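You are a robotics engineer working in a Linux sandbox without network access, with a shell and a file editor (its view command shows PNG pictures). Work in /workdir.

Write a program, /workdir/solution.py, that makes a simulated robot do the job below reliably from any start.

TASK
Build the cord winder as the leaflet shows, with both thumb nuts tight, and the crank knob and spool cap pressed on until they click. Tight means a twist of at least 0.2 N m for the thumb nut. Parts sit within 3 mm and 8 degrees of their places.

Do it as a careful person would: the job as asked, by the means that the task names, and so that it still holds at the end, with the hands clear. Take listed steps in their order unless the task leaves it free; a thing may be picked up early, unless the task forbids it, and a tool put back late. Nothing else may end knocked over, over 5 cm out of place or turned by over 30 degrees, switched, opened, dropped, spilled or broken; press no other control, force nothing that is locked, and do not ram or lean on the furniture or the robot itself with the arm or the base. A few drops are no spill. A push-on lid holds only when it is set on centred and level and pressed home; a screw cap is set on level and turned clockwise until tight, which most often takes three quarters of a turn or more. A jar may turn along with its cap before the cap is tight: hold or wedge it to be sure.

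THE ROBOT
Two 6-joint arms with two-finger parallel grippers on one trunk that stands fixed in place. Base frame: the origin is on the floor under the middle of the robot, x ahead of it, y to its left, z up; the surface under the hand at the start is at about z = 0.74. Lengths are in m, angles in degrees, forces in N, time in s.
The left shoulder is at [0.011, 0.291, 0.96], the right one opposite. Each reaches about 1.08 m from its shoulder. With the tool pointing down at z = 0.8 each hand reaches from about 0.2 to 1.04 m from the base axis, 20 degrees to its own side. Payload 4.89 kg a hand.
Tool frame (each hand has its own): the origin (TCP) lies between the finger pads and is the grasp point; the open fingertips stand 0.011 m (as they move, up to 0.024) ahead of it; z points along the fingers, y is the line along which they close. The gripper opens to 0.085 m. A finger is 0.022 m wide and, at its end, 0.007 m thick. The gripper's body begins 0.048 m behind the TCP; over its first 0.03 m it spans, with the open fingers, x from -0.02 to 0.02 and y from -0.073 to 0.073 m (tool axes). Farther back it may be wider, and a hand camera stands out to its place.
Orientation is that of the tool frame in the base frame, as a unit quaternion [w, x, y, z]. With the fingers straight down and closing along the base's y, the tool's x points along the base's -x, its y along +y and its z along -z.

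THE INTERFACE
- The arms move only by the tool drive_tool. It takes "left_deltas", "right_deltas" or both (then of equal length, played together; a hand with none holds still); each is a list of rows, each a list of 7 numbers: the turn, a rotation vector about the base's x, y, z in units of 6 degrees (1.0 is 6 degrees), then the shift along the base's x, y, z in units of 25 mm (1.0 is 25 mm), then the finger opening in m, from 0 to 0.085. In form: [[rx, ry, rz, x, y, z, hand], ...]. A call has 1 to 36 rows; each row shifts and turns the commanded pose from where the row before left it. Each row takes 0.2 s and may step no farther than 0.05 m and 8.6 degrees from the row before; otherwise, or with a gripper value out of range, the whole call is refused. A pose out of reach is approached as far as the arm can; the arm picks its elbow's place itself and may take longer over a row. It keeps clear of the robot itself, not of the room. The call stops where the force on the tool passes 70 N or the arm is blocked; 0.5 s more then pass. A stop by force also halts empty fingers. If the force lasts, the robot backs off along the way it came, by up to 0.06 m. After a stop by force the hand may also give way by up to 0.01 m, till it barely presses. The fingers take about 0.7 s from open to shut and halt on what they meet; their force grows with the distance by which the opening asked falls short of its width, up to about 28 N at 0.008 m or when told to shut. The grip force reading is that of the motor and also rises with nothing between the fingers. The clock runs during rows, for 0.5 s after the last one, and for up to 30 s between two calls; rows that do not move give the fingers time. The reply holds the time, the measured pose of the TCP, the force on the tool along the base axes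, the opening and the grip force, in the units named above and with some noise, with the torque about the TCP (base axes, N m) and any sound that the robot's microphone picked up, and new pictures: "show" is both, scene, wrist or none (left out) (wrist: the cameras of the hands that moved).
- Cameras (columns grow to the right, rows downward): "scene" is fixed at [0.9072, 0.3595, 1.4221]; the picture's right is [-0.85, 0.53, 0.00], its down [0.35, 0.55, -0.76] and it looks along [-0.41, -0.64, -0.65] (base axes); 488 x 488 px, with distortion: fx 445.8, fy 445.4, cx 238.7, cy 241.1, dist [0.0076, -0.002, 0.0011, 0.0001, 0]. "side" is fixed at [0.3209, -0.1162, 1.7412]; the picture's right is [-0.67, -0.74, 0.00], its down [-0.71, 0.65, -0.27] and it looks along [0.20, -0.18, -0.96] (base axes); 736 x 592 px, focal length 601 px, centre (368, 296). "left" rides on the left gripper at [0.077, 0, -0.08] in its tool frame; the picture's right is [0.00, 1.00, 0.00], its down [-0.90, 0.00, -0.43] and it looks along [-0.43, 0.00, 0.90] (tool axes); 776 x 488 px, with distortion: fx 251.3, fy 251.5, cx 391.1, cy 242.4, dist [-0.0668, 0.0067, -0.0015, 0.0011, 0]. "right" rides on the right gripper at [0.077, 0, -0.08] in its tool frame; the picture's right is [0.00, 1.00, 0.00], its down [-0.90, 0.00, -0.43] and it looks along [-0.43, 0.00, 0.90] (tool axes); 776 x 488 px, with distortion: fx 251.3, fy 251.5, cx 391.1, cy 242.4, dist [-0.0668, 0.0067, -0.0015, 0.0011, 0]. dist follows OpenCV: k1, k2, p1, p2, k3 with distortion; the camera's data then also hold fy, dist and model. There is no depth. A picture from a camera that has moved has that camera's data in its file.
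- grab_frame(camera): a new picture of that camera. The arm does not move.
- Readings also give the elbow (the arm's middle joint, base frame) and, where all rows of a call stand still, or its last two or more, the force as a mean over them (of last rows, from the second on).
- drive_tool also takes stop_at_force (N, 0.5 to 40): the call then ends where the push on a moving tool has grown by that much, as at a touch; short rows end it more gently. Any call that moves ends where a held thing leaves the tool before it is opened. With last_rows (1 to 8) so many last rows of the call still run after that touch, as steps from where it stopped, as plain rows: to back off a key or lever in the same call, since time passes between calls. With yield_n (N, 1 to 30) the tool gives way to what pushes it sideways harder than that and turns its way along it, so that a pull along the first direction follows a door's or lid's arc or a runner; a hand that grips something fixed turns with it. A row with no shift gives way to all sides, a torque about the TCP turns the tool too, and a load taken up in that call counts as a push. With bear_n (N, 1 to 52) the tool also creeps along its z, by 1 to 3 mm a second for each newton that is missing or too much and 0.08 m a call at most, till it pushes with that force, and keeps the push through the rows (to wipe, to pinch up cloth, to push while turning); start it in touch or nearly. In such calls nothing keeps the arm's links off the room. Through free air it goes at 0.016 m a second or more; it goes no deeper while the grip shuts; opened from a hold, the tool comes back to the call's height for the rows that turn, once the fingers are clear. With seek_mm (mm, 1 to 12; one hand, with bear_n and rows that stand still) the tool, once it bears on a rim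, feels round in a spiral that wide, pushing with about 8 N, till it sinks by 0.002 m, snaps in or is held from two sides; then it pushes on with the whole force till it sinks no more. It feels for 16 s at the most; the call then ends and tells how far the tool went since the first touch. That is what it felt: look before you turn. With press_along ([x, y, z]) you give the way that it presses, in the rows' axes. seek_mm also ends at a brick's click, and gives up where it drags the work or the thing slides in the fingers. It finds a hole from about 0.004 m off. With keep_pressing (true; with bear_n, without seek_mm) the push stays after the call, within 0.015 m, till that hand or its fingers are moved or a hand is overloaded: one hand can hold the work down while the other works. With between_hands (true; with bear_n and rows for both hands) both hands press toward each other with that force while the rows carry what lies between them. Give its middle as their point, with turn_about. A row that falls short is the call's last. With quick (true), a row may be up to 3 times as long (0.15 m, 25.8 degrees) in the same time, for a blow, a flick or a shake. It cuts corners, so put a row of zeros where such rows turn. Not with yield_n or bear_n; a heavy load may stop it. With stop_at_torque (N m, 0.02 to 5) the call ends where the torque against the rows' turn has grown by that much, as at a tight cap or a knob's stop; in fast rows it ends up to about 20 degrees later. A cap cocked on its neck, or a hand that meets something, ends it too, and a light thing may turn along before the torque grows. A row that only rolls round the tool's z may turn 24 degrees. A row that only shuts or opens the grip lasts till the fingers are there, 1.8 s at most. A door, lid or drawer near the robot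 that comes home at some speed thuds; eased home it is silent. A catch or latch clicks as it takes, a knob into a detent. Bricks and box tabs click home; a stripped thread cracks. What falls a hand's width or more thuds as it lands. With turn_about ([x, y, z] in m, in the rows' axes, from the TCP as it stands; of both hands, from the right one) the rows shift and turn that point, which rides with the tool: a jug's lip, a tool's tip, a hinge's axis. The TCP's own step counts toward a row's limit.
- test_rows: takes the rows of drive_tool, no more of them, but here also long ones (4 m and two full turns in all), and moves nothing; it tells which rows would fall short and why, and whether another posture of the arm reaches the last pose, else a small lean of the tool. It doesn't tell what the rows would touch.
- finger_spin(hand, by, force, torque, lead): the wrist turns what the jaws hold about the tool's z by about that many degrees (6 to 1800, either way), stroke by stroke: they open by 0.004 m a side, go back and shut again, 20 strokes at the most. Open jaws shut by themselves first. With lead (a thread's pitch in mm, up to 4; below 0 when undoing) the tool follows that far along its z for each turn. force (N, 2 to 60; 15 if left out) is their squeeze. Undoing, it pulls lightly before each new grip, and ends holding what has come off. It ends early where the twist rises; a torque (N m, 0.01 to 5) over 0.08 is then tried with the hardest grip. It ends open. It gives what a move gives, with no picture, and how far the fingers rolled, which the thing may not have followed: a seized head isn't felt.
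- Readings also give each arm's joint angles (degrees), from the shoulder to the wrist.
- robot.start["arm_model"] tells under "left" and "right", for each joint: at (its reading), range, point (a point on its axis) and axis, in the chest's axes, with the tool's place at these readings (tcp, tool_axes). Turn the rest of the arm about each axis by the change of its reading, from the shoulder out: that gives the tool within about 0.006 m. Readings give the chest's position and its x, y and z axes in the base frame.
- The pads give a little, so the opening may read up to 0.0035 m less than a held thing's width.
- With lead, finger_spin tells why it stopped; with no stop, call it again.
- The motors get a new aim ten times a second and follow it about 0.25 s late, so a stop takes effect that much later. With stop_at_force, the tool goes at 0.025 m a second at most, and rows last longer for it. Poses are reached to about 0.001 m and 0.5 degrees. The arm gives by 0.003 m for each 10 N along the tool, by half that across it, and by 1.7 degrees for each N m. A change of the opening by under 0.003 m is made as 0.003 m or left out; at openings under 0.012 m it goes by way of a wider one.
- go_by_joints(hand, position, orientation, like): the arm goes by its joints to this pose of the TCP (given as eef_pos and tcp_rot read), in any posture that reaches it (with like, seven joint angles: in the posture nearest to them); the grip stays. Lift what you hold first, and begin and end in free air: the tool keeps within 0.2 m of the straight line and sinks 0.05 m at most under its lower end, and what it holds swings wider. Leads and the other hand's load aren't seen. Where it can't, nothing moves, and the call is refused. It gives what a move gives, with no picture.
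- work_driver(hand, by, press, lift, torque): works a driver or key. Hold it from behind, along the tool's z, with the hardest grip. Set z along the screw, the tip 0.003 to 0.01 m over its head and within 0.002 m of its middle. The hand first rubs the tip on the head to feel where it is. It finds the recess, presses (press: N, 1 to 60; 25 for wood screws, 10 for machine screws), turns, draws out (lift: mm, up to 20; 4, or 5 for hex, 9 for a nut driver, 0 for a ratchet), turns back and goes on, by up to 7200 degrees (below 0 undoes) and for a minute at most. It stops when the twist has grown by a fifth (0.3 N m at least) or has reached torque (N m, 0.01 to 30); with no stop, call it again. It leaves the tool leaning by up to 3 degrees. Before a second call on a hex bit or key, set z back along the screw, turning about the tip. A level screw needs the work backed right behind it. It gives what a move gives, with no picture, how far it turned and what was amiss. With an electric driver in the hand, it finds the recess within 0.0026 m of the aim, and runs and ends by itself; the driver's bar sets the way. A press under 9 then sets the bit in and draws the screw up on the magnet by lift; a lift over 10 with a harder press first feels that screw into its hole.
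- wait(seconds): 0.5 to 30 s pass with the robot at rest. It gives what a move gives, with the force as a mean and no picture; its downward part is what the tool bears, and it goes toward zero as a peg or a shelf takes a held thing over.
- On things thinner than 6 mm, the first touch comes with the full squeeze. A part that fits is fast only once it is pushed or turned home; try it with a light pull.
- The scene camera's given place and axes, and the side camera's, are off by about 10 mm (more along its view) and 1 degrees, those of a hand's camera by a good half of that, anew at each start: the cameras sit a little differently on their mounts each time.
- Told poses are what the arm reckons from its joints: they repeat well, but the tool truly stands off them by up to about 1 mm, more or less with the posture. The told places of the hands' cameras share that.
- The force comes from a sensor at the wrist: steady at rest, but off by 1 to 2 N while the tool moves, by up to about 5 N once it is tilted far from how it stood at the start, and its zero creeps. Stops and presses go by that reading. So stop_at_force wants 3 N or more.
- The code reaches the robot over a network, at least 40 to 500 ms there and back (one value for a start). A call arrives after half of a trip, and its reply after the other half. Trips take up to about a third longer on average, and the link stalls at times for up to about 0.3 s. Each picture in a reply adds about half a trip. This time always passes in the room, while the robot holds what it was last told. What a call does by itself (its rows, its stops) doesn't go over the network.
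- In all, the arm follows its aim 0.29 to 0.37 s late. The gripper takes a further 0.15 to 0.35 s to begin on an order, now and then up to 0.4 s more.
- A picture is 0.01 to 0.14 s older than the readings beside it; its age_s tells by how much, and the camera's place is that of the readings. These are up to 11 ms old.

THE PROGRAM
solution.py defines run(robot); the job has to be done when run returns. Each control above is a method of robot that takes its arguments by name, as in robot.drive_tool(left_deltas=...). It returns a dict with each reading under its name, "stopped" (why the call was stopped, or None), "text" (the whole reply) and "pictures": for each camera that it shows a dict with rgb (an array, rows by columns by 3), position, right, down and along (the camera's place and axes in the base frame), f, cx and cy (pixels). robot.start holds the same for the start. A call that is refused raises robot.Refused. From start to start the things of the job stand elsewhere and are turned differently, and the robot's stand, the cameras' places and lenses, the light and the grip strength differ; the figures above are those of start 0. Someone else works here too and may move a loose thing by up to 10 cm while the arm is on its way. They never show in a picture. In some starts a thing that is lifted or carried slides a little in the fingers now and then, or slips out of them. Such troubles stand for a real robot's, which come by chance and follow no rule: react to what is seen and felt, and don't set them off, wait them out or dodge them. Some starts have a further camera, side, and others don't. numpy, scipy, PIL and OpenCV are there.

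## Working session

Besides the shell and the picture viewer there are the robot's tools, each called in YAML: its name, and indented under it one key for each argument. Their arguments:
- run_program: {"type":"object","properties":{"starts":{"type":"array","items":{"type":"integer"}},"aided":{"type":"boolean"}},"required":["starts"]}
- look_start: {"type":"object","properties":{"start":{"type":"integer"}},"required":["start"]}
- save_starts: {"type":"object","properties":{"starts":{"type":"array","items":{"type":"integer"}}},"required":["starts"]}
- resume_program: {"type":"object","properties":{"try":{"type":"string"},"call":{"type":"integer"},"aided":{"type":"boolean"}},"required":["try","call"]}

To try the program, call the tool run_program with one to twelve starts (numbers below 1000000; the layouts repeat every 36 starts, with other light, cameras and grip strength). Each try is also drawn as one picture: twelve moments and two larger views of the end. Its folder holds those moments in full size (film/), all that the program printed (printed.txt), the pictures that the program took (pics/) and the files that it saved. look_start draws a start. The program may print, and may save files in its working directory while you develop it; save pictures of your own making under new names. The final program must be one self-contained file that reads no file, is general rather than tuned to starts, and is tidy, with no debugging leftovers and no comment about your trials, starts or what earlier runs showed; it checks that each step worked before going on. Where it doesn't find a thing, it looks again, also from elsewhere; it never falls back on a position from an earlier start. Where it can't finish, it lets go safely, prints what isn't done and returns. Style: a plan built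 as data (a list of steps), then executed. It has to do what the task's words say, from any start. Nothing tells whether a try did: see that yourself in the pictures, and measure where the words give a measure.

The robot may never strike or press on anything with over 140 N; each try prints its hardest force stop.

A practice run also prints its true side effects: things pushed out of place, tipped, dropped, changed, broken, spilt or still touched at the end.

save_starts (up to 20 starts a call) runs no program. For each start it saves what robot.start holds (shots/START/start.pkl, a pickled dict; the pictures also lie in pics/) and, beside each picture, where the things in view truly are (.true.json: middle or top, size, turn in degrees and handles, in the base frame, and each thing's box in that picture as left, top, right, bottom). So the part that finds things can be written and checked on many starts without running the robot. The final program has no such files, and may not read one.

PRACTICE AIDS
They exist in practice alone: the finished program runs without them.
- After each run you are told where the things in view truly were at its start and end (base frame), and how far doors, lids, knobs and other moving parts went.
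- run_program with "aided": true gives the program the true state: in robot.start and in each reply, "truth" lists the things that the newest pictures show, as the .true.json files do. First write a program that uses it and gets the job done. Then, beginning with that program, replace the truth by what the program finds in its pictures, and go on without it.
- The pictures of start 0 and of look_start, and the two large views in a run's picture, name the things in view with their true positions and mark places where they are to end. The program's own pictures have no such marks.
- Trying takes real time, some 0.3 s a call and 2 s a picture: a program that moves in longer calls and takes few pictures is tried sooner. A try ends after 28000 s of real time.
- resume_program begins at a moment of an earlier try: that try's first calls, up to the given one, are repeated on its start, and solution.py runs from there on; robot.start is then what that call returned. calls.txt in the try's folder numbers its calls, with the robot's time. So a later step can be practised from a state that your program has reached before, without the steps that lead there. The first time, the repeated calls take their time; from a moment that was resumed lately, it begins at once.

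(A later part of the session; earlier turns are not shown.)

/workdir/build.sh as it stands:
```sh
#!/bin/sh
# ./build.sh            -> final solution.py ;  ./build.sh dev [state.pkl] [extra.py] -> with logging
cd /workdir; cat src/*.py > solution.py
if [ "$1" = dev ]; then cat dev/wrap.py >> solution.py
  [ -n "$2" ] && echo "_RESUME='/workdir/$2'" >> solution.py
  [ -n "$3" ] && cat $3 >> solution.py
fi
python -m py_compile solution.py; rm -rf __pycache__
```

```bash
cd /workdir; cat src/d_hand.py src/e_planning.py
```

```text
# ---------------------------------------------------------------- the arms

FINGERS_DOWN = np.diag([-1.0, 1, -1])
WIDE_OPEN = 0.085
STRIDE, SWING, MOST_ROWS = 0.045, 8.3, 36


def tool_pose(place, yaw, lean=(0, 0, 0)):
    """The tool pointing down, turned by yaw (0: camera towards the robot), then leant by a rotation vector."""
    return pose(place, axes=Rotation.from_rotvec(lean, degrees=True).as_matrix() @ pose(yaw=yaw)[:3, :3] @ FINGERS_DOWN)


def yaw_and_lean(tool):
    upright = pose(axes=tool[:3, :3] @ FINGERS_DOWN)
    lean = unit(np.cross(UP, upright[:3, 2])) * lean_of(upright)
    return yaw_of(nudged(upright, np.r_[0, 0, 0, -np.radians(lean)])), lean


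def raised(frame, height):
    return pose(height * UP) @ frame


class Hand:
    """One arm: its readings, the pose it was last told to take, and what it holds."""

    def __init__(self, robot, name):
        self.robot, self.name, self.reply = robot, name, robot.start
        self.side = 1 if name == "left" else -1
        self.pivot = np.array([0.06, 0.42 * self.side, 0.96])
        self.mount = Mount()
        self.opening = WIDE_OPEN
        self.aim, self.free_moves = self.frame, 1
        self.load, self.hold, self.grasp = None, None, None
        self.clicked = False

    def read(self, key):
        return np.array(self.reply[f"{self.name}_{key}"], float)

    @property
    def frame(self):
        w, x, y, z = self.read("tcp_rot")
        return pose(self.read("eef_pos"), axes=Rotation.from_quat([x, y, z, w]).as_matrix())

    def azimuth(self, tool):
        """The heading of the plane in which the arm folds when the tool is at this pose."""
        wrist = apply(tool, (0, 0, -0.242)) - self.pivot
        offset = np.arcsin(min(1.0, 0.1333 / np.hypot(*wrist[:2])))
        return np.degrees(np.arctan2(wrist[1], wrist[0]) + self.side * offset)

    def fold(self, tool):
        """How much farther the arm could stretch from this pose, and points along its wrist and forearm."""
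        azimuth, wrist = self.azimuth(tool), apply(tool, (0, 0, -0.242))
        ahead, across = heading(azimuth), heading(azimuth + 90)
        joint = wrist + 0.0997 * unit(np.cross(across, tool[:3, 2]))
        reach = np.array([(joint - self.pivot) @ ahead, joint[2] - self.pivot[2]])
        span = np.linalg.norm(reach)
        rise = np.arctan2(*reach[::-1]) + np.arccos(np.clip((span ** 2 + 0.425 ** 2 - 0.392 ** 2) / (0.85 * span), -1, 1))
        elbow = self.pivot + 0.425 * (np.cos(rise) * ahead + np.sin(rise) * UP)
        forearm = np.linspace(self.pivot + reach[0] * ahead + reach[1] * UP, elbow, 7)
        return 0.817 - span, np.vstack([wrist, joint, (joint + forearm[0]) / 2, forearm])

    def roll(self, tool):
        """The wrist's roll at this pose, from the middle of its range."""
        return wrap(yaw_and_lean(tool)[0] - self.azimuth(tool))

    def between(self, start, end, stride=STRIDE, swing=SWING):
        """Evenly spaced poses after start up to end, along which the wrist stays inside its range."""
        ends = np.array([np.r_[tool[:3, 3], self.azimuth(tool) + self.roll(tool), yaw_and_lean(tool)[1]]
                         for tool in (start, end)])
        way = ends[1] - ends[0]
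        count = int(np.ceil(max(np.linalg.norm(way[:3]) / stride, np.linalg.norm(way[3:]) / swing, 1)))
        return [tool_pose(at[:3], at[3], at[4:]) for at in np.linspace(*ends, count + 1)[1:]]

    def take(self, reply, free=False):
        """Notes a reply. After a touch the aim is where the tool got; in free air it is the mean of such readings."""
        self.reply = reply
        self.clicked |= bool(re.search("heard:.*(snap|click)", reply["text"]))
        self.free_moves = self.free_moves + 1 if free else 1
        frame = self.frame
        miss = np.r_[frame[:3, 3] - self.aim[:3, 3], cv2.Rodrigues(frame[:3, :3] @ self.aim[:3, :3].T)[0].ravel()]
        self.aim = nudged(self.aim, miss / (min(self.free_moves, 4) if np.abs(miss[:3]).max() < 1.5 * MM else 1))
        if self.load:
            self.load.frame = frame @ self.hold
        return reply

    def drive(self, frames, **options):
        """Takes the tool through these poses, a row each, and tells why it stopped short, if it did."""
        for first in range(0, len(frames), MOST_ROWS):
            rows = []
            for frame in frames[first:first + MOST_ROWS]:
                turn = Rotation.from_matrix(frame[:3, :3] @ self.aim[:3, :3].T).as_rotvec(degrees=True)
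                rows.append([*map(float, np.r_[turn / 6, (frame[:3, 3] - self.aim[:3, 3]) / 0.025, self.opening])])
                self.aim = frame
            last = first + MOST_ROWS >= len(frames)
            given = {key: value for key, value in options.items() if last or key != "show"}
            reply = self.robot.drive_tool(**{f"{self.name}_deltas": rows}, **given)
            touched = reply["stopped"] or "bear_n" in options or "yield_n" in options
            if last or touched:
                self.take(reply, free=not touched)
            if reply["stopped"]:
                return reply["stopped"]
        return None

    def go(self, *waypoints, stride=STRIDE, swing=SWING, rest=1, **options):
        frames = [self.aim]
        for waypoint in waypoints:
            frames += self.between(frames[-1], waypoint, stride, swing)
        return self.drive(frames[1:] + frames[-1:] * rest, **options)

    def settle(self, tool):
        """Goes to a pose near by, and once more if it came off it."""
        self.go(tool)
        if np.linalg.norm((self.frame - tool)[:3, 3]) > 0.8 * MM:
            self.go(tool)

    def feel_down(self, depth, force=4, stride=2 * MM):
        """Goes straight down until it meets something, and tells whether it did."""
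        return bool(self.go(raised(self.aim, -depth), stride=stride, stop_at_force=force))

    def roll_by(self, *strokes, **options):
        """Rolls the upright tool briskly; each stroke is a turn and the opening kept during it."""
        rows = []
        for turn, opening in strokes:
            count = max(1, int(np.ceil(abs(turn) / 23)))
            rows += [[0, 0, float(turn) / count / 6, 0, 0, 0, opening]] * count
            self.aim, self.opening = nudged(self.aim, np.radians([0, 0, 0, 0, 0, turn])), opening
        reply = self.robot.drive_tool(**{f"{self.name}_deltas": rows}, **options)
        return self.take(reply, free=not reply["stopped"])["stopped"]

    def set_fingers(self, opening, **options):
        self.opening = min(opening, WIDE_OPEN)
        self.drive([self.aim] * 2, **options)

    def view(self):
        return View(self.reply["pictures"][self.name], self.mount, float(self.read("width")))

    def look(self, *waypoints):
        """Goes by the waypoints, if any, and takes a picture once the arm is at rest."""
        if self.go(*waypoints, rest=2, show="wrist"):
            self.go(rest=2, show="wrist")
        return self.view()


# ---------------------------------------------------------------- grasps and free space

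CLUTTER_HEIGHT = 0.085
FINGER_ROOM, RELEASE_ROOM = 24 * MM, 10 * MM
ANY_TURN = range(0, 360, 10)


class Grip(NamedTuple):
    """Width between the pads and height of the fingertips (mm), and the tool's turns against the part."""
    width: float
    tips: float
    turns: tuple = ANY_TURN


GRIPS = {
    "large gear": [Grip(17.6, 11.8)],
    "spindle gear": [Grip(16, 11.8)],
    "idler gear": [Grip(43.2, 1.8, range(9, 360, 18))],
    "bridge": [Grip(31.7, 1.8, (0, 180))],
    "thumb nut": [Grip(25.4, 3)],
    "crank": [Grip(23.8, 2, [turn + flip for turn in range(-30, 31, 10) for flip in (0, 180)])],
    "crank knob": [Grip(18.6, 7)],
    "spool": [Grip(45.8, 1.2)],
    "spool cap": [Grip(23.7, 3)],
    "cord guide": [Grip(23.9, 5, (0, 180)), Grip(18, 5, (90, 270))],
}


class Grasp(NamedTuple):
    """The tool's pose in a part's frame, the width between the pads, and how far the tool leans from the part's axis."""
    tool: np.ndarray
    width: float
    lean: float


def grasps(kind, leans):
    """The grasps of a part. A leaning tool tips about the line along which it closes, its low corner near the axis."""
    for grip in GRIPS[kind]:
        for lean in leans:
            tip = np.radians(abs(lean))
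            tips = np.array([np.sign(lean) * 11 * (np.cos(2 * tip) - np.cos(tip)), 0, grip.tips + 11 * np.sin(tip)])
            tool = tool_pose(tips * MM, 0, (0, lean, 0)) @ pose(-fingertip(grip.width * MM) * UP)
            yield from (Grasp(pose(yaw=turn) @ tool, grip.width * MM, lean) for turn in grip.turns)


class Terrain:
    """The height of all that stands on the table; what is not known by name counts as high as a carton."""

    def __init__(self, things, clutter):
        known = np.full(WORK_AREA.counts * 2, TABLE, np.float32)
        for thing in things:
            points = apply(thing.frame, thing.shape.skin)
            np.maximum.at(known, WORK_AREA.cells(points, 2), np.float32(points[:, 2]))
        self.heights = {False: known,
                        True: np.maximum(known, np.float32(TABLE + CLUTTER_HEIGHT * clutter.repeat(2, 0).repeat(2, 1)))}
        self.grown = functools.cache(self.grown)

    def grown(self, margin, wary):
        size = 2 * round(2 * margin / CELL) + 1
        form = cv2.MORPH_ELLIPSE if size < 30 else cv2.MORPH_RECT
        return cv2.dilate(self.heights[wary], cv2.getStructuringElement(form, (size, size)))

    def room(self, points, margin, wary=True):
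        """How far each point lies above what stands within the margin of it."""
        return points[:, 2] - self.grown(margin, wary)[WORK_AREA.cells(points, 2)]

    def crowding(self, points, margins=(4 * MM, 10 * MM, 16 * MM, 24 * MM)):
        """Grows with the number of points that come near something."""
        return sum(np.log1p((self.room(points, margin) < 0).sum()) * weight
                   for margin, weight in zip(margins, (3, 1.5, 0.7, 0.3)))

    def hazard(self, hand, tool, opening, headroom=0.1):
        """A measure of the risk in bringing the tool straight down to this pose; infinite if it cannot be done."""
        slack, arm = hand.fold(tool)
        roll = abs(hand.roll(tool))
        if roll > 164 or slack < 6 * MM or hand.fold(raised(tool, headroom))[0] < 2 * MM:
            return np.inf
        points = apply(tool, gripper(round(opening / MM)).skin)
        if self.room(points, 2 * MM, False).min() < 0 or self.room(arm, 50 * MM, False).min() < 55 * MM:
            return np.inf
        return (self.crowding(points) + 5 * (self.room(arm, 60 * MM).min() < 70 * MM)
                + max(0, 25 - slack / MM) / 6 + (roll / 150) ** 2)

    def route(self, hand, goal):
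        """The waypoints of the lowest safe way to the goal: up, across and down."""
        body = gripper(round(hand.opening / MM)).skin[::3]
        if hand.load:
            body = np.vstack([body, apply(hand.hold, hand.load.shape.skin)])
        clearance = 15 * MM if hand.load else 40 * MM
        start, routes = hand.aim, []
        far = np.linalg.norm((goal - start)[:2, 3]) > 0.15
        for inward in (0, 0.1, 0.2) if far else (0,):
            steps = [start] + hand.between(start, goal, 20 * MM)
            via = pose((-inward, 0, 0)) @ steps[len(steps) // 2]
            steps = [start] + hand.between(start, via, 20 * MM) + hand.between(via, goal, 20 * MM)
            height = clearance + max(tool[2, 3] - min(self.room(apply(tool, body), 20 * MM).min(),
                                                      self.room(hand.fold(tool)[1], 60 * MM).min() - 55 * MM)
                                     for tool in steps)
            routes.append((height + 0.3 * inward, height, via))
        _, height, via = min(routes, key=lambda route: route[0])
        up, over = (raised(tool, max(0, height - tool[2, 3])) for tool in (start, goal))
        return [up, raised(via, (up[2, 3] + over[2, 3]) / 2 - via[2, 3]), over, goal]
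```

```bash
cd /workdir; cat src/f_bench.py
```

```text
# ---------------------------------------------------------------- knowing, fetching and setting down

LOOKOUTS = {
    "left": [(0.52, 0.06, -35, 0), (0.78, 0.08, 0, 8), (0.74, 0.22, 45, 0)],
    "right": [(0.52, -0.58, 0, 0), (0.72, -0.68, -45, 0), (0.86, -0.52, 0, 8), (0.84, -0.22, 0, 8),
              (0.70, -0.12, 60, 0), (0.52, -0.24, 0, 0), (0.69, -0.36, 0, 0)],
}
LOOKOUT_HEIGHT = 1.05
STOCK = ["leaflet", "base", "bridge", "large gear", "idler gear", "spool", "spindle gear", "crank", "spool cap",
         "crank knob", "cord guide", "thumb nut", "thumb nut"]
FINE_TURNS = {"large gear": np.arange(0, 180, 2.0), "idler gear": np.arange(0, 18, 2.0), "bridge": (0, 180),
              "spindle gear": np.arange(0, 60, 3.0), "spool": np.arange(0, 60, 4.0), "cord guide": range(0, 180, 10)}
LEANS = (0, 10, -10, 20, -20, 30, -30, 38, 45, 52)
CONVINCING = 0.4


class Setback(Exception):
    """Something went wrong that another attempt may mend."""


class Bench:
    """The two hands and what they know of the table."""

    def __init__(self, robot):
        self.left, self.right = Hand(robot, "left"), Hand(robot, "right")
        self.things, self.built, self.decoys = [], [], []
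        self.clutter = np.zeros(WORK_AREA.counts, bool)

    def named(self, kind):
        return next((thing for thing in self.things if thing.kind == kind), None)

    def terrain(self):
        return Terrain([thing for thing in self.things if thing not in (self.left.load, self.right.load)], self.clutter)

    def park(self, hand):
        place = np.array([0.36, 0.52 * hand.side, LOOKOUT_HEIGHT])
        if np.linalg.norm(hand.aim[:3, 3] - place) > 0.02:
            hand.go(raised(hand.aim, min(0.12, LOOKOUT_HEIGHT - hand.aim[2, 3])))
            hand.go(*self.terrain().route(hand, tool_pose(place, 0)))

    def travel(self, hand, goal):
        """Takes the hand to the goal over all that stands in the way, and returns the picture from there."""
        self.park(self.left if hand is self.right else self.right)
        view = hand.look(*self.terrain().route(hand, goal))
        self.check_hold(hand)
        if np.linalg.norm((view.tool - goal)[:3, 3]) > 6 * MM:
            raise Setback(f"the {hand.name} hand did not get where it was sent")
        return view

    def check_hold(self, hand):
        if hand.load and hand.read("width") < hand.grasp.width - 5 * MM:
            part, hand.load = hand.load, None
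            part.frame = pose((*part.frame[:2, 3], TABLE), yaw_of(part.frame))
            raise Setback(f"the {part.kind} slipped from the fingers")

    def overview(self):
        views = []
        for hand, other in ((self.left, self.right), (self.right, self.left)):
            hand.go(raised(hand.aim, LOOKOUT_HEIGHT - hand.aim[2, 3]))
            self.park(other)
            hand.opening = WIDE_OPEN
            views += [hand.look(tool_pose((x, y, LOOKOUT_HEIGHT), yaw, -pitch * heading(yaw + 90)))
                      for x, y, yaw, pitch in LOOKOUTS[hand.name]]
        return views

    def take_stock(self, views, kinds):
        """Finds anew all things of these kinds that are not yet built in."""
        self.things = list(self.built)
        for number, kind in enumerate(kinds):
            if sum(thing.kind == kind for thing in self.things) <= kinds[:number].count(kind):
                thing = find(kind, views, WORK_AREA, self.things + self.decoys)
                self.things += [thing] if thing else []

    def survey(self):
        """Looks over the whole table, and learns from what it finds how the cameras sit."""
        views = self.overview()
        if not self.built:
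            for kinds, reaches in ((["base"], (12, 8, 5, 3)), (STOCK[:6], (10, 7, 4, 2.5)), (STOCK, (5, 3, 2, 1.5))):
                self.take_stock(views, kinds)
                calibrate([thing for thing in self.things if thing.kind != "leaflet"], views, reaches)
        self.take_stock(views, STOCK)
        self.clutter = clutter_map(views, self.things)

    def loose(self, kind):
        """The nearest loose part of this kind; it is looked for if none is known."""
        for _ in range(2):
            parts = [thing for thing in self.things if thing.kind == kind and thing not in self.built]
            if parts:
                return min(parts, key=lambda part: np.linalg.norm(part.middle - self.right.pivot))
            self.survey()
        raise Setback(f"no {kind} is to be seen")

    def recognise(self, part, view):
        """Fits a part to a close picture, seeking it round about if it is not where it was. Tells if it is there."""
        fit(part, [view], blockers=self.things)
        if part.kind in FINE_TURNS:
            turn_to_fit(part, [view], FINE_TURNS[part.kind], self.things)
            fit(part, [view], reaches=(2, 1.5), blockers=self.things)
        return agreement(part, [view], self.things) > CONVINCING

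    def seek(self, hand, part):
        """Looks for a part round the place where it was last known; it is forgotten if it is not there."""
        self.things.remove(part)
        hand.opening = WIDE_OPEN
        away = part.middle - hand.pivot
        distance, bearing = np.hypot(*away[:2]), np.degrees(np.arctan2(away[1], away[0]))
        place = hand.pivot * [1, 1, 0] + min(distance, 0.84) * heading(bearing) + 0.97 * UP
        views = [self.travel(hand, tool_pose(place, bearing + turn)) for turn in (-60, 0, 60)]
        found = find(part.kind, views, Patch(part.middle, 0.2), self.things + self.decoys)
        self.things += [found] if found else []

    def choose_grasp(self, part, onward):
        """The safest hand and grasp; onward rates what is to follow an upright grasp by the right hand."""
        terrain, options = self.terrain(), []
        for hand, leans in ((self.right, (0,)), (self.right, LEANS[1:]), (self.left, LEANS)):
            for grasp in grasps(part.kind, leans):
                tool = part.frame @ grasp.tool
                cost = terrain.hazard(hand, tool, grasp.width + FINGER_ROOM)
                if cost < np.inf:
                    cost += onward(grasp) if leans == (0,) else 12 + abs(grasp.lean) / 5
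                    options.append((cost + abs(hand.roll(tool) - hand.roll(hand.aim)) / 120, hand, grasp))
            if options and min(option[0] for option in options) < 12:
                break
        cost, hand, grasp = min(options, key=lambda option: option[0], default=(np.inf, None, None))
        if cost == np.inf:
            raise Setback(f"no hand can get at the {part.kind}")
        return hand, grasp

    def pick_up(self, kind, onward):
        """Takes a loose part of this kind in one of the hands, and returns that hand."""
        for _ in range(4):
            part = self.loose(kind)
            hand, grasp = self.choose_grasp(part, onward)
            hand.opening = min(grasp.width + FINGER_ROOM, WIDE_OPEN)
            if not self.recognise(part, self.travel(hand, raised(part.frame @ grasp.tool, 0.1))):
                self.seek(hand, part)
                continue
            hand, grasp = self.choose_grasp(part, onward)
            hand.opening = min(grasp.width + FINGER_ROOM, WIDE_OPEN)
            view = self.travel(hand, raised(part.frame @ grasp.tool, 0.05))
            fit(part, [view], blockers=self.things)
            if agreement(part, [view], self.things) > CONVINCING:
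                self.close_on(hand, part, grasp)
                return hand
        raise Setback(f"the {kind} is not where it seemed to be")

    def close_on(self, hand, part, grasp):
        tool = part.frame @ grasp.tool
        hand.settle(raised(tool, 0.045))
        if hand.go(tool, stride=4 * MM, stop_at_force=6) and hand.frame[2, 3] > tool[2, 3] + 2 * MM:
            raise Setback(f"the fingers met something beside the {part.kind}")
        hand.set_fingers(0, show="wrist")
        if abs(hand.read("width") - grasp.width) > 2.5 * MM:
            hand.set_fingers(grasp.width + FINGER_ROOM)
            raise Setback(f"the fingers did not close on the {part.kind} as they should")
        view = hand.view()
        part.frame = hand.frame @ pose((0, -(inverse(hand.frame) @ part.frame)[1, 3], 0)) @ inverse(hand.frame) @ part.frame
        fit(part, [view], spread((3, 3, 0), (0, 0, 5)), blockers=self.things)
        hand.load, hand.hold, hand.grasp = part, inverse(view.tool) @ part.frame, grasp

    def review_hold(self, hand, view):
        """Fits the part in the fingers to a picture, in case it has slid."""
        part, others = hand.load, [thing for thing in self.things if thing is not hand.load]
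        part.frame = view.tool @ hand.hold
        slid, about = Thing(part.kind, part.frame), pose(part.middle, axes=view.tool[:3, :3])
        fit(slid, [view], spread((5, 0.5, 5), (0, 10, 8)), (9, 6, 4, 2.5, 1.5, 1.5), others, about)
        fit(part, [view], spread((3, 3, 0), (0, 0, 3)), (3, 2, 1.5), others)
        if agreement(slid, [view], others) > agreement(part, [view], others) + 0.08:
            part.frame = slid.frame
        hand.hold = inverse(view.tool) @ part.frame

    def let_go(self, hand):
        hand.load = None
        hand.set_fingers(hand.grasp.width + RELEASE_ROOM)

    def set_down(self, hand):
        """Stands the held part on a free spot where the right hand can take it upright."""
        part, terrain, options = hand.load, self.terrain(), []
        skin, rim = part.shape.skin[::4], ring(0.055, 0.002, sides=60)
        for x in np.arange(0.44, 0.85, 0.03):
            for y in np.arange(-0.6, 0.1, 0.03):
                place = np.array([x, y, TABLE])
                if 0.45 < np.hypot(*(place - self.right.pivot)[:2]) < 0.84:
                    options.append((np.linalg.norm(place - part.middle) * 10 + terrain.crowding(place + rim)
                                    + 10 * terrain.crowding(place + skin + MM * UP), place))
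        frames = [(cost, pose(place, yaw_of(part.frame) + turn))
                  for cost, place in sorted(options, key=lambda option: option[0])[:25] for turn in range(-60, 61, 20)]
        cost, frame = min(((cost + terrain.hazard(hand, frame @ inverse(hand.hold), hand.grasp.width + FINGER_ROOM)
                            + 10 * terrain.crowding(apply(frame, skin) + MM * UP), frame) for cost, frame in frames),
                          key=lambda option: option[0])
        if cost == np.inf:
            raise Setback(f"there is no room to set the {part.kind} down")
        self.review_hold(hand, self.travel(hand, raised(frame @ inverse(hand.hold), 0.02)))
        hand.go(raised(frame @ inverse(hand.hold), 0.01))
        hand.feel_down(0.02)
        self.check_hold(hand)
        self.let_go(hand)
        part.frame = pose((*part.frame[:2, 3], TABLE), yaw_of(part.frame))
        hand.set_fingers(hand.grasp.width + FINGER_ROOM)

    def fetch(self, kind, onward):
        """Gets a part upright into the right hand, bringing it nearer first if need be."""
        for _ in range(3):
            hand = self.pick_up(kind, onward)
            if hand is self.right and hand.grasp.lean == 0:
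                return hand.load
            self.set_down(hand)
        raise Setback(f"the {kind} stays out of reach")
```

```bash
cd /workdir; cat src/g_build.py; cat dev/wrap.py
```

```text
# ---------------------------------------------------------------- building

TIGHT_TWIST = 0.33
THREAD_TURN = 2190
ATTEMPTS = 4


class Step(NamedTuple):
    """One step of the leaflet. Lengths are in mm, turns in degrees."""
    action: str
    kind: str
    on: str = "base"        # the part in whose frame the seat is given
    seat: tuple = (0, 0, 0)
    turn: float = 0         # the part's turn on its seat
    period: float = 10      # turned by this much, it fits just as well
    entry: float = 0        # how far above its seat it first meets what it goes on
    catch: float = 0        # how far above its seat it rests until it is pressed or screwed home
    twist: float = 0        # how far to twist it to and fro if it hangs


class Builder(Bench):
    """Carries out the steps."""

    def look_at_winder(self, view):
        """Fits the base to a picture; what is built on it goes along."""
        base = self.named("base")
        before = base.frame
        fit(base, [view], spread((3, 3, 0), (0, 0, 2)), blockers=self.things)
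        for part in self.built:
            if part is not base:
                part.frame = base.frame @ inverse(before) @ part.frame

    def study_base(self, step):
        """Finds the base and takes close pictures of it, which settle how the right camera sits."""
        base, hand = self.loose("base"), self.right
        away = base.middle - hand.pivot
        bearing = np.degrees(np.arctan2(away[1], away[0]))
        place = hand.pivot * [1, 1, 0] + min(np.hypot(*away[:2]), 0.86) * heading(bearing) + 0.87 * UP
        views = [self.travel(hand, tool_pose(place, bearing + turn)) for turn in (-75, 0, 75)]
        turn_to_fit(base, views, (0, 180), self.things)
        calibrate([base], views, (4, 2.5, 1.5, 1.5))
        if agreement(base, views, self.things) < CONVINCING:
            self.things.remove(base)
            raise Setback("the base is not where it seemed to be")
        self.built.append(base)

    def seats(self, step):
        """The poses in which the step's part sits right."""
        frames = [self.named(step.on).frame @ pose(np.multiply(step.seat, MM), step.turn + turn)
                  for turn in np.arange(0, 360, step.period)]
        if step.kind == "crank":
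            return [min(frames, key=lambda frame: frame[:3, 0] @ self.named("base").frame[:3, 0])]
        return frames

    def rater(self, step, width):
        """A function that rates a pose of the tool at the step's seat by its yaw."""
        terrain, seat = self.terrain(), self.seats(step)[0]
        place = seat[:3, 3] + (GRIPS[step.kind][0].tips * MM + fingertip(width)) * UP
        rate = functools.cache(lambda yaw: terrain.hazard(self.right, tool_pose(place, yaw), width + RELEASE_ROOM,
                                                          step.entry * MM + 0.04))
        return lambda tool: rate(5 * round(yaw_and_lean(tool)[0] / 5))

    def bring_over(self, step, best_seat=None):
        """Fetches the step's part and holds it just above its seat."""
        hand, rate = self.right, self.rater(step, GRIPS[step.kind][0].width * MM)
        part = self.fetch(step.kind, lambda grasp: min(rate(seat @ grasp.tool) for seat in self.seats(step)))
        best_seat = best_seat or (lambda tool: rate(tool) + abs(hand.roll(tool) - hand.roll(hand.aim)) / 120)

        def target():
            return min((seat @ inverse(hand.hold) for seat in self.seats(step)), key=best_seat)

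        view = self.travel(hand, raised(target(), (step.entry + 30) * MM))
        self.look_at_winder(view)
        self.review_hold(hand, view)
        if step.on != "base":
            parent = self.named(step.on)
            if step.period == 60:
                turn_to_fit(parent, [view], np.arange(-30, 30, 3), self.things)
            fit(parent, [view], spread((0, 0, 0), (0, 0, 5)), (3, 2, 1.5), self.things)
        view = hand.look(raised(target(), (step.entry + 7) * MM))
        self.check_hold(hand)
        self.look_at_winder(view)
        self.review_hold(hand, view)
        hand.settle(raised(target(), (step.entry + 4) * MM))
        return part

    def height_over_seat(self, step, part):
        return (part.frame - self.seats(step)[0])[2, 3]

    def wiggle(self, radius, twist):
        """Bears lightly on the held part while leading it round a small circle and twisting it to and fro."""
        hand = self.right
        middle, angles = hand.load.frame[:3, 3], np.linspace(0, 2 * np.pi, 17)[1:]
        circle = [pose(middle + radius * heading(np.degrees(2 * angle)) * min(1, 2.5 * np.sin(angle / 2)),
                       twist * np.sin(angle)) @ pose(-middle) @ hand.aim for angle in angles]
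        hand.go(*circle, bear_n=4)

    def lower(self, step):
        """Lets the held part down until it rests on its seat or its catch."""
        hand, hangs = self.right, 0
        part, hand.clicked = hand.load, False
        while hangs < 4:
            touched = hand.feel_down(self.height_over_seat(step, part) + (5 - step.catch) * MM)
            self.check_hold(hand)
            before = self.height_over_seat(step, part)
            if before < (step.catch + 3) * MM:
                if not touched and not step.catch:
                    raise Setback(f"the {part.kind} met no seat")
                hand.go(rest=3, bear_n=4)
                return
            self.wiggle((0.5 + 0.6 * hangs) * MM, step.twist * min(1, (hangs + 1) / 3))
            hangs += self.height_over_seat(step, part) > before - 1.5 * MM
        raise Setback(f"the {part.kind} does not go down")

    def confirm(self, step, part):
        """Lifts the hand off and checks in a picture that the part sits in its place."""
        hand = self.right
        hand.go(raised(hand.aim, 0.02))
        hand.opening = 0.06
        view = hand.look(raised(hand.aim, 0.05))
        self.look_at_winder(view)
        seat = min(self.seats(step), key=lambda frame: abs(yaw_of(inverse(frame) @ part.frame)))
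        part.frame = seat
        fit(part, [view], spread((0, 0, 3), (0, 0, 5)), blockers=self.things)
        off, sure = self.height_over_seat(step, part), agreement(part, [view], self.things)
        part.frame = raised(part.frame, -off)
        if abs(off) > 3 * MM or sure < 0.3:
            raise Setback(f"the {part.kind} does not sit in its place")
        self.built.append(part)

    def put_on(self, step):
        part = self.bring_over(step)
        self.lower(step)
        self.let_go(self.right)
        self.confirm(step, part)

    def press_on(self, step):
        hand, part = self.right, self.bring_over(step)
        self.lower(step)
        if not hand.clicked:
            hand.feel_down(self.height_over_seat(step, part) + 8 * MM, 28, 1.5 * MM)
        self.let_go(hand)
        if not hand.clicked:
            top = apply(self.seats(step)[0], part.shape.corners[:, 2].max() * UP) + fingertip(0) * UP
            above = raised(tool_pose(top, yaw_and_lean(hand.aim)[0]), (step.entry + 6) * MM)
            hand.go(raised(hand.aim, above[2, 3] - hand.aim[2, 3]))
            hand.set_fingers(0)
            hand.settle(above)
            hand.feel_down((step.entry + 18) * MM, 36, 1.5 * MM)
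        if not hand.clicked:
            raise Setback(f"the {part.kind} did not click")
        self.confirm(step, part)

    def free_arc(self, step):
        """The yaws at which the longest clockwise stroke of the fingers round a nut begins and ends."""
        hand, terrain, width = self.right, self.terrain(), GRIPS[step.kind][0].width * MM
        place = self.seats(step)[0][:3, 3] + (3 * MM + fingertip(width)) * UP
        yaws = hand.azimuth(tool_pose(place, 0)) + np.arange(160, -161, -4)
        skin = gripper(round((width + 13 * MM) / MM)).skin
        runs, _ = ndimage.label([terrain.room(apply(tool_pose(place, yaw), skin), 6 * MM, False).min() > 0
                                 for yaw in yaws])
        if not runs.any():
            raise Setback("there is no room to turn the nut")
        free = yaws[runs == np.bincount(runs[runs > 0]).argmax()]
        return free[0], free[-1]

    def screw_on(self, step):
        hand, (first, last) = self.right, self.free_arc(step)
        nut = self.bring_over(step, lambda tool: abs(wrap(yaw_and_lean(tool)[0] - first + 5)))
        self.lower(step)
        axis, turned = nut.frame[:3, 3], min(first - last - 10, 120)
        hand.drive([pose(axis, -turn) @ pose(-axis) @ hand.aim for turn in np.linspace(0, turned, 16)[1:]], bear_n=4)
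        self.let_go(hand)
        width = hand.grasp.width
        loose, snug = width + 7 * MM, width - 4 * MM

        def stand_at(yaw):
            hand.opening = width + RELEASE_ROOM
            place = self.seats(step)[0][:3, 3] + (3 * MM + fingertip(width)) * UP
            self.look_at_winder(hand.look(tool_pose(place, yaw)))
            hand.settle(tool_pose(self.seats(step)[0][:3, 3] + (3 * MM + fingertip(width)) * UP, yaw))

        stand_at(first)
        hand.roll_by((0, snug))
        while not hand.roll_by((last - first, snug), stop_at_torque=0.09):
            turned += first - last
            if turned > THREAD_TURN + 700:
                raise Setback("the nut does not run down")
            hand.roll_by((0, loose), (first - last, loose), (0, snug))
        hand.set_fingers(width + RELEASE_ROOM)
        for _ in range(6):
            stand_at(first)
            reply = hand.take(hand.robot.finger_spin(hand=hand.name, by=float(min(80, first - last)), force=40,
                                                     torque=TIGHT_TWIST, lead=1.0))
            hand.opening = float(hand.read("width"))
            if "torque asked" in (reply["stopped"] or ""):
                return self.confirm(step, nut)
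        raise Setback("the nut does not get tight")

    def turn_crank(self, step):
        """Takes the crank by its knob and turns it to where the leaflet shows it."""
        hand, crank, knob = self.right, self.named("crank"), self.named("crank knob")
        swing = wrap(step.turn - yaw_of(inverse(self.named("base").frame) @ crank.frame))
        turning = [pose(crank.frame[:3, 3], turn) @ pose(-crank.frame[:3, 3]) for turn in np.linspace(0, swing, 21)]
        terrain = Terrain([thing for thing in self.things if thing not in (crank, knob)], self.clutter)
        grasp = min(grasps(knob.kind, (0,)), key=lambda grasp: sum(
            terrain.hazard(hand, turn @ knob.frame @ grasp.tool, grasp.width + FINGER_ROOM) for turn in turning[::10]))
        hand.opening = grasp.width + RELEASE_ROOM
        self.look_at_winder(self.travel(hand, raised(knob.frame @ grasp.tool, 0.05)))
        self.close_on(hand, knob, grasp)
        hand.go(*(turn @ hand.aim for turn in turning[1:]), stop_at_force=12)
        self.let_go(hand)
        crank.frame = turning[-1] @ crank.frame
        knob.frame = crank.frame @ pose((CRANK_ARM * MM, 0, 14.1 * MM))
        view = hand.look(raised(hand.aim, 0.07))
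        self.look_at_winder(view)
        for gear, ratio in (("large gear", 1), ("idler gear", -26 / 20), ("spindle gear", 26 / 12)):
            self.named(gear).frame = self.named(gear).frame @ pose(yaw=swing * ratio)

    def clear_hands(self):
        """Sets down what is held and lifts the hands off the work."""
        for hand in (self.left, self.right):
            if hand.load:
                self.set_down(hand)
            if hand.aim[2, 3] < 0.88:
                hand.go(raised(hand.aim, 0.88 - hand.aim[2, 3]))

    def carry_out(self, step):
        """Tries a step until it is done, and tells whether it is."""
        for _ in range(ATTEMPTS):
            try:
                self.clear_hands()
                getattr(self, step.action)(step)
                return True
            except Setback as setback:
                print(f"{step.kind}: {setback}")
        return False


PLAN = [
    Step("study_base", "base"),
    Step("put_on", "large gear", seat=(-47, 0, 15.5), turn=60, period=180, entry=19),
    Step("put_on", "spindle gear", seat=(32.1, 0, 15.5), turn=10, period=60, entry=19),
    Step("put_on", "idler gear", seat=(-0.4, 0, 15.5), turn=3, period=18, entry=11.5, twist=9),
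    Step("put_on", "bridge", seat=(-17, 0, 27), period=360, entry=64, twist=1.5),
    Step("screw_on", "thumb nut", seat=(STUDS[0], 0, 37), entry=12, catch=6),
    Step("screw_on", "thumb nut", seat=(STUDS[1], 0, 37), entry=12, catch=6),
    Step("put_on", "crank", "large gear", (0, 0, 23.2), period=60, entry=13.5, twist=25),
    Step("press_on", "crank knob", "crank", (CRANK_ARM, 0, 14.1), entry=16, catch=14.2),
    Step("turn_crank", "crank", turn=120),
    Step("put_on", "spool", "spindle gear", (0, 0, 23.2), period=60, entry=52.5, twist=25),
    Step("press_on", "spool cap", "spindle gear", (0, 0, 64.3), entry=11.3, catch=9.5),
    Step("put_on", "cord guide", seat=(TAB, 0, 13.6), period=180, entry=16.5, twist=5),
]


def run(robot):
    builder = Builder(robot)
    builder.survey()
    for number, step in enumerate(PLAN):
        if not builder.carry_out(step):
            print("Not done:", ", ".join(f"{left.action} {left.kind}" for left in PLAN[number:]))
            break
    else:
        print("The cord winder is built.")
    builder.clear_hands()
    for hand in (builder.left, builder.right):
        builder.park(hand)


# ======== dev logging (not part of the final program)
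import pickle as _pickle, time as _time, traceback as _tb, builtins as _bi, os as _os
np.set_printoptions(precision=1,suppress=True,linewidth=200)
_LOG=open('dev.log','a'); _N=[0]; _VIEWS=[0]; _B=[None]; _T0=_time.process_time(); _CLOCK=[0]
def _say(*a): _bi.print('#%d t%.0f'%(_N[0],_CLOCK[0]),*a,file=_LOG,flush=True)
def print(*a): _bi.print('#%d'%_N[0],*a,flush=True); _say('PRINT',*a)
def _rel(a,b):
    d=inverse(a)@b; return np.r_[d[:3,3]*1000,np.degrees(cv2.Rodrigues(d[:3,:3])[0].ravel())]
class _Robot:
    def __init__(s,r): s.r=r; s.start=r.start; s.Refused=r.Refused
    def __getstate__(s): return {}
    def __getattr__(s,k):
        if k.startswith('__'): raise AttributeError(k)
        def f(**kw):
            r=getattr(s.r,k)(**kw); _N[0]+=1; _CLOCK[0]=r.get('clock',_CLOCK[0])
            h='left' if 'left_deltas' in kw else 'right'
            opts={a:b for a,b in kw.items() if not a.endswith('deltas') and a!='show'}
            extra=[l for l in r['text'].split('\n') if not l.startswith(('left','right','clock','chest','stopped'))]
            if (opts and 'stop_at_torque' not in opts) or r['stopped'] or extra:
                _say('  ',k[:6],h,opts,np.array(r[h+'_eef_pos'])*1000,'F',np.array(r[h+'_force']),'w%.1f'%(r[h+'_width']*1000),(r['stopped'] or '').split('; the comm')[0].replace('the force on the tool changed by as much as was asked','force')[:220],'|'.join(extra)[:200])
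            for hh,p in r.get('pictures',{}).items():
                q=dict(p); q['rgb']=cv2.imencode('.png',p['rgb'])[1]
                b=_B[0]
                _pickle.dump(dict(picture=q,hand=hh,width=r[hh+'_width'],truth=r.get('truth'),mount=getattr(b,hh).mount.step,things=[(t.kind,t.frame) for t in b.things]),open('v%d.pkl'%_N[0],'wb'))
            return r
        return f
def _trace(cls,name,after=None,before=None):
    f=getattr(cls,name)
    def g(self,*a,**k):
        st=before(self,*a) if before else None
        out=f(self,*a,**k)
        if after: after(self,out,st,*a)
        return out
    setattr(cls,name,g)
_trace(Bench,'survey',lambda s,o,st:_say('survey',s.left.mount.step*1000,s.right.mount.step*1000,[(t.kind,*(t.frame[:2,3]*1000).round().astype(int).tolist()) for t in s.things]))
_trace(Bench,'recognise',lambda s,o,st,p,v:_say(' recognise',p.kind,o,_rel(st,p.frame)[[0,1,5]],'%.2f'%agreement(p,[v],s.things)),lambda s,p,v:p.frame)
_trace(Bench,'choose_grasp',lambda s,o,st,p,*a:_say(' grasp',p.kind,o[0].name,'lean',o[1].lean,'roll %.0f'%o[0].roll(p.frame@o[1].tool)))
_trace(Bench,'close_on',lambda s,o,st,h,p,g:_say(' held',p.kind,'w%.1f'%(h.read('width')*1000),_rel(inverse(g.tool),h.hold)))
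_trace(Bench,'review_hold',lambda s,o,st,h,v:_say(' hold',_rel(st,h.hold),'%.2f'%agreement(h.load,[v],s.things)),lambda s,h,v:h.hold)
_trace(Bench,'seek',lambda s,o,st,h,p:_say(' seek',p.kind,p.middle*1000,'->',s.things[-1].kind,s.things[-1].middle*1000))
_trace(Bench,'set_down',lambda s,o,st,h:_say(' set down',st.kind,st.middle*1000),lambda s,h:h.load)
_trace(Builder,'look_at_winder',lambda s,o,st,v:_say(' base',_rel(st,s.named('base').frame)[[0,1,5]],'%.2f'%agreement(s.named('base'),[v],s.things)),lambda s,v:s.named('base').frame)
_trace(Builder,'study_base',lambda s,o,st,p:_say(' mount',s.right.mount.step*1000))
_trace(Builder,'lower',lambda s,o,st,p:_say(' lowered',min((_rel(f,s.right.load.frame) for f in s.seats(p)),key=lambda d:abs(d[5]))))
_trace(Builder,'wiggle',lambda s,o,st,*a:_say(' wiggle',a,'sank %.1f'%((st-s.right.load.frame[2,3])*1000)),lambda s,*a:s.right.load.frame[2,3])
_trace(Builder,'free_arc',lambda s,o,st,p:_say(' arc',np.array(o)-yaw_of(s.named('base').frame)))
_trace(Builder,'confirm',lambda s,o,st,step,p:_say(' confirmed',p.kind,'%.2f'%agreement(p,[s.right.view()],s.things),'yaw %.1f'%yaw_of(inverse(s.named('base').frame)@p.frame)))
def _save(s,step):
    _say('STEP',step.action,step.kind,'cpu %.0f'%(_time.process_time()-_T0))
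    _pickle.dump(dict(step=PLAN.index(step),things=[(t.kind,t.frame,t in s.built) for t in s.things],clutter=s.clutter,hands=[(h.mount.step,h.aim,h.opening) for h in (s.left,s.right)]),open('state%d.pkl'%_N[0],'wb'))
_trace(Builder,'carry_out',None,_save)
_RESUME=None
_init=Builder.__init__
def _new(s,robot):
    _init(s,robot); _B[0]=s
    if _RESUME:
        d=_pickle.load(open(_RESUME,'rb')); _N[0]=int(_RESUME.split('state')[-1][:-4]); del PLAN[:d['step']]
        for k,f,b in d['things']:
            s.things.append(Thing(k,f)); s.built+=[s.things[-1]]*b
        s.clutter=d['clutter']
        for h,(m,a,o) in zip((s.left,s.right),d['hands']): h.mount.step=m; h.mount.doubt=1.5*MM; h.aim=a; h.opening=o
        s.survey=lambda:s.__dict__.pop('survey')
Builder.__init__=_new
_run=run
def run(robot):
    try: _run(_Robot(robot))
    except Exception: _say(_tb.format_exc()); raise
    _say('END cpu %.0f'%(_time.process_time()-_T0))
```

```bash
cd /workdir; cat > .gitignore <<E
runs/
shots/
pics/
start0/
*.png
*.pkl
E
git add -A >/dev/null; git -c user.name=dev -c user.email=d@x commit -qm "first full program" ; ./build.sh dev
```

```text
bash: git: command not found
bash: git: command not found
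```

run_program:
  starts: [0]
  aided: true

```text
start 0: the program ran to its end; ended at 1029 s after 377 calls; force stops 0; side effects: none; picture: runs/014_start0/film.png
truly, at the start (base frame, m): winder base middle [0.784, -0.299, 0.764], turned -89.0 degrees; large gear middle [0.496, -0.023, 0.758], turned -17.0 degrees; idler gear middle [0.676, -0.016, 0.745], turned -44.0 degrees; spindle gear middle [0.81, -0.112, 0.778], turned 169.0 degrees; gear bridge middle [0.53, -0.341, 0.745], turned 47.0 degrees; crank middle [0.689, -0.465, 0.755], turned 19.0 degrees; empty spool middle [0.543, -0.602, 0.76], turned -107.0 degrees; cord guide middle [0.541, -0.473, 0.766], turned -20.0 degrees; thumb nut middle [0.583, -0.121, 0.747], turned 88.0 degrees; thumb nut middle [0.642, 0.078, 0.747], turned -177.0 degrees; crank knob middle [0.64, -0.239, 0.754], turned 179.0 degrees; spool cap middle [0.685, -0.258, 0.747], turned 8.0 degrees; blue lock plunger middle [0.625, 0.295, 0.756], turned -108.0 degrees; yellow lock plunger middle [0.705, 0.29, 0.756], turned -75.0 degrees; green lock plunger middle [0.605, 0.365, 0.756], turned -84.0 degrees; white lock plunger middle [0.685, 0.365, 0.756], turned -80.0 degrees
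truly, at the end (base frame, m): winder base middle [0.784, -0.299, 0.764], turned -89.0 degrees; large gear middle [0.783, -0.252, 0.774], turned -137.0 degrees; idler gear middle [0.783, -0.298, 0.76], turned 32.0 degrees; spindle gear middle [0.785, -0.331, 0.793], turned 63.0 degrees; gear bridge middle [0.784, -0.282, 0.772], turned -89.0 degrees; crank middle [0.796, -0.24, 0.793], turned 43.0 degrees; empty spool middle [0.785, -0.331, 0.799], turned 68.0 degrees; cord guide middle [0.706, -0.507, 0.766], turned -29.0 degrees; thumb nut middle [0.782, -0.188, 0.784], turned 137.0 degrees; thumb nut middle [0.785, -0.376, 0.784], turned -165.0 degrees; crank knob middle [0.812, -0.226, 0.804], turned 124.0 degrees; spool cap middle [0.785, -0.331, 0.828], turned -1.0 degrees; nest plate middle [0.578, 0.555, 0.747], turned -92.0 degrees; green lock plunger middle [0.605, 0.365, 0.756], turned -84.0 degrees
#85 thumb nut: the fingers did not close on the thumb nut as they should
#289 cord guide: the cord guide does not go down
#311 cord guide: the cord guide does not go down
#347 cord guide: the cord guide does not go down
#369 cord guide: the cord guide does not go down
#369 Not done: put_on cord guide
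```

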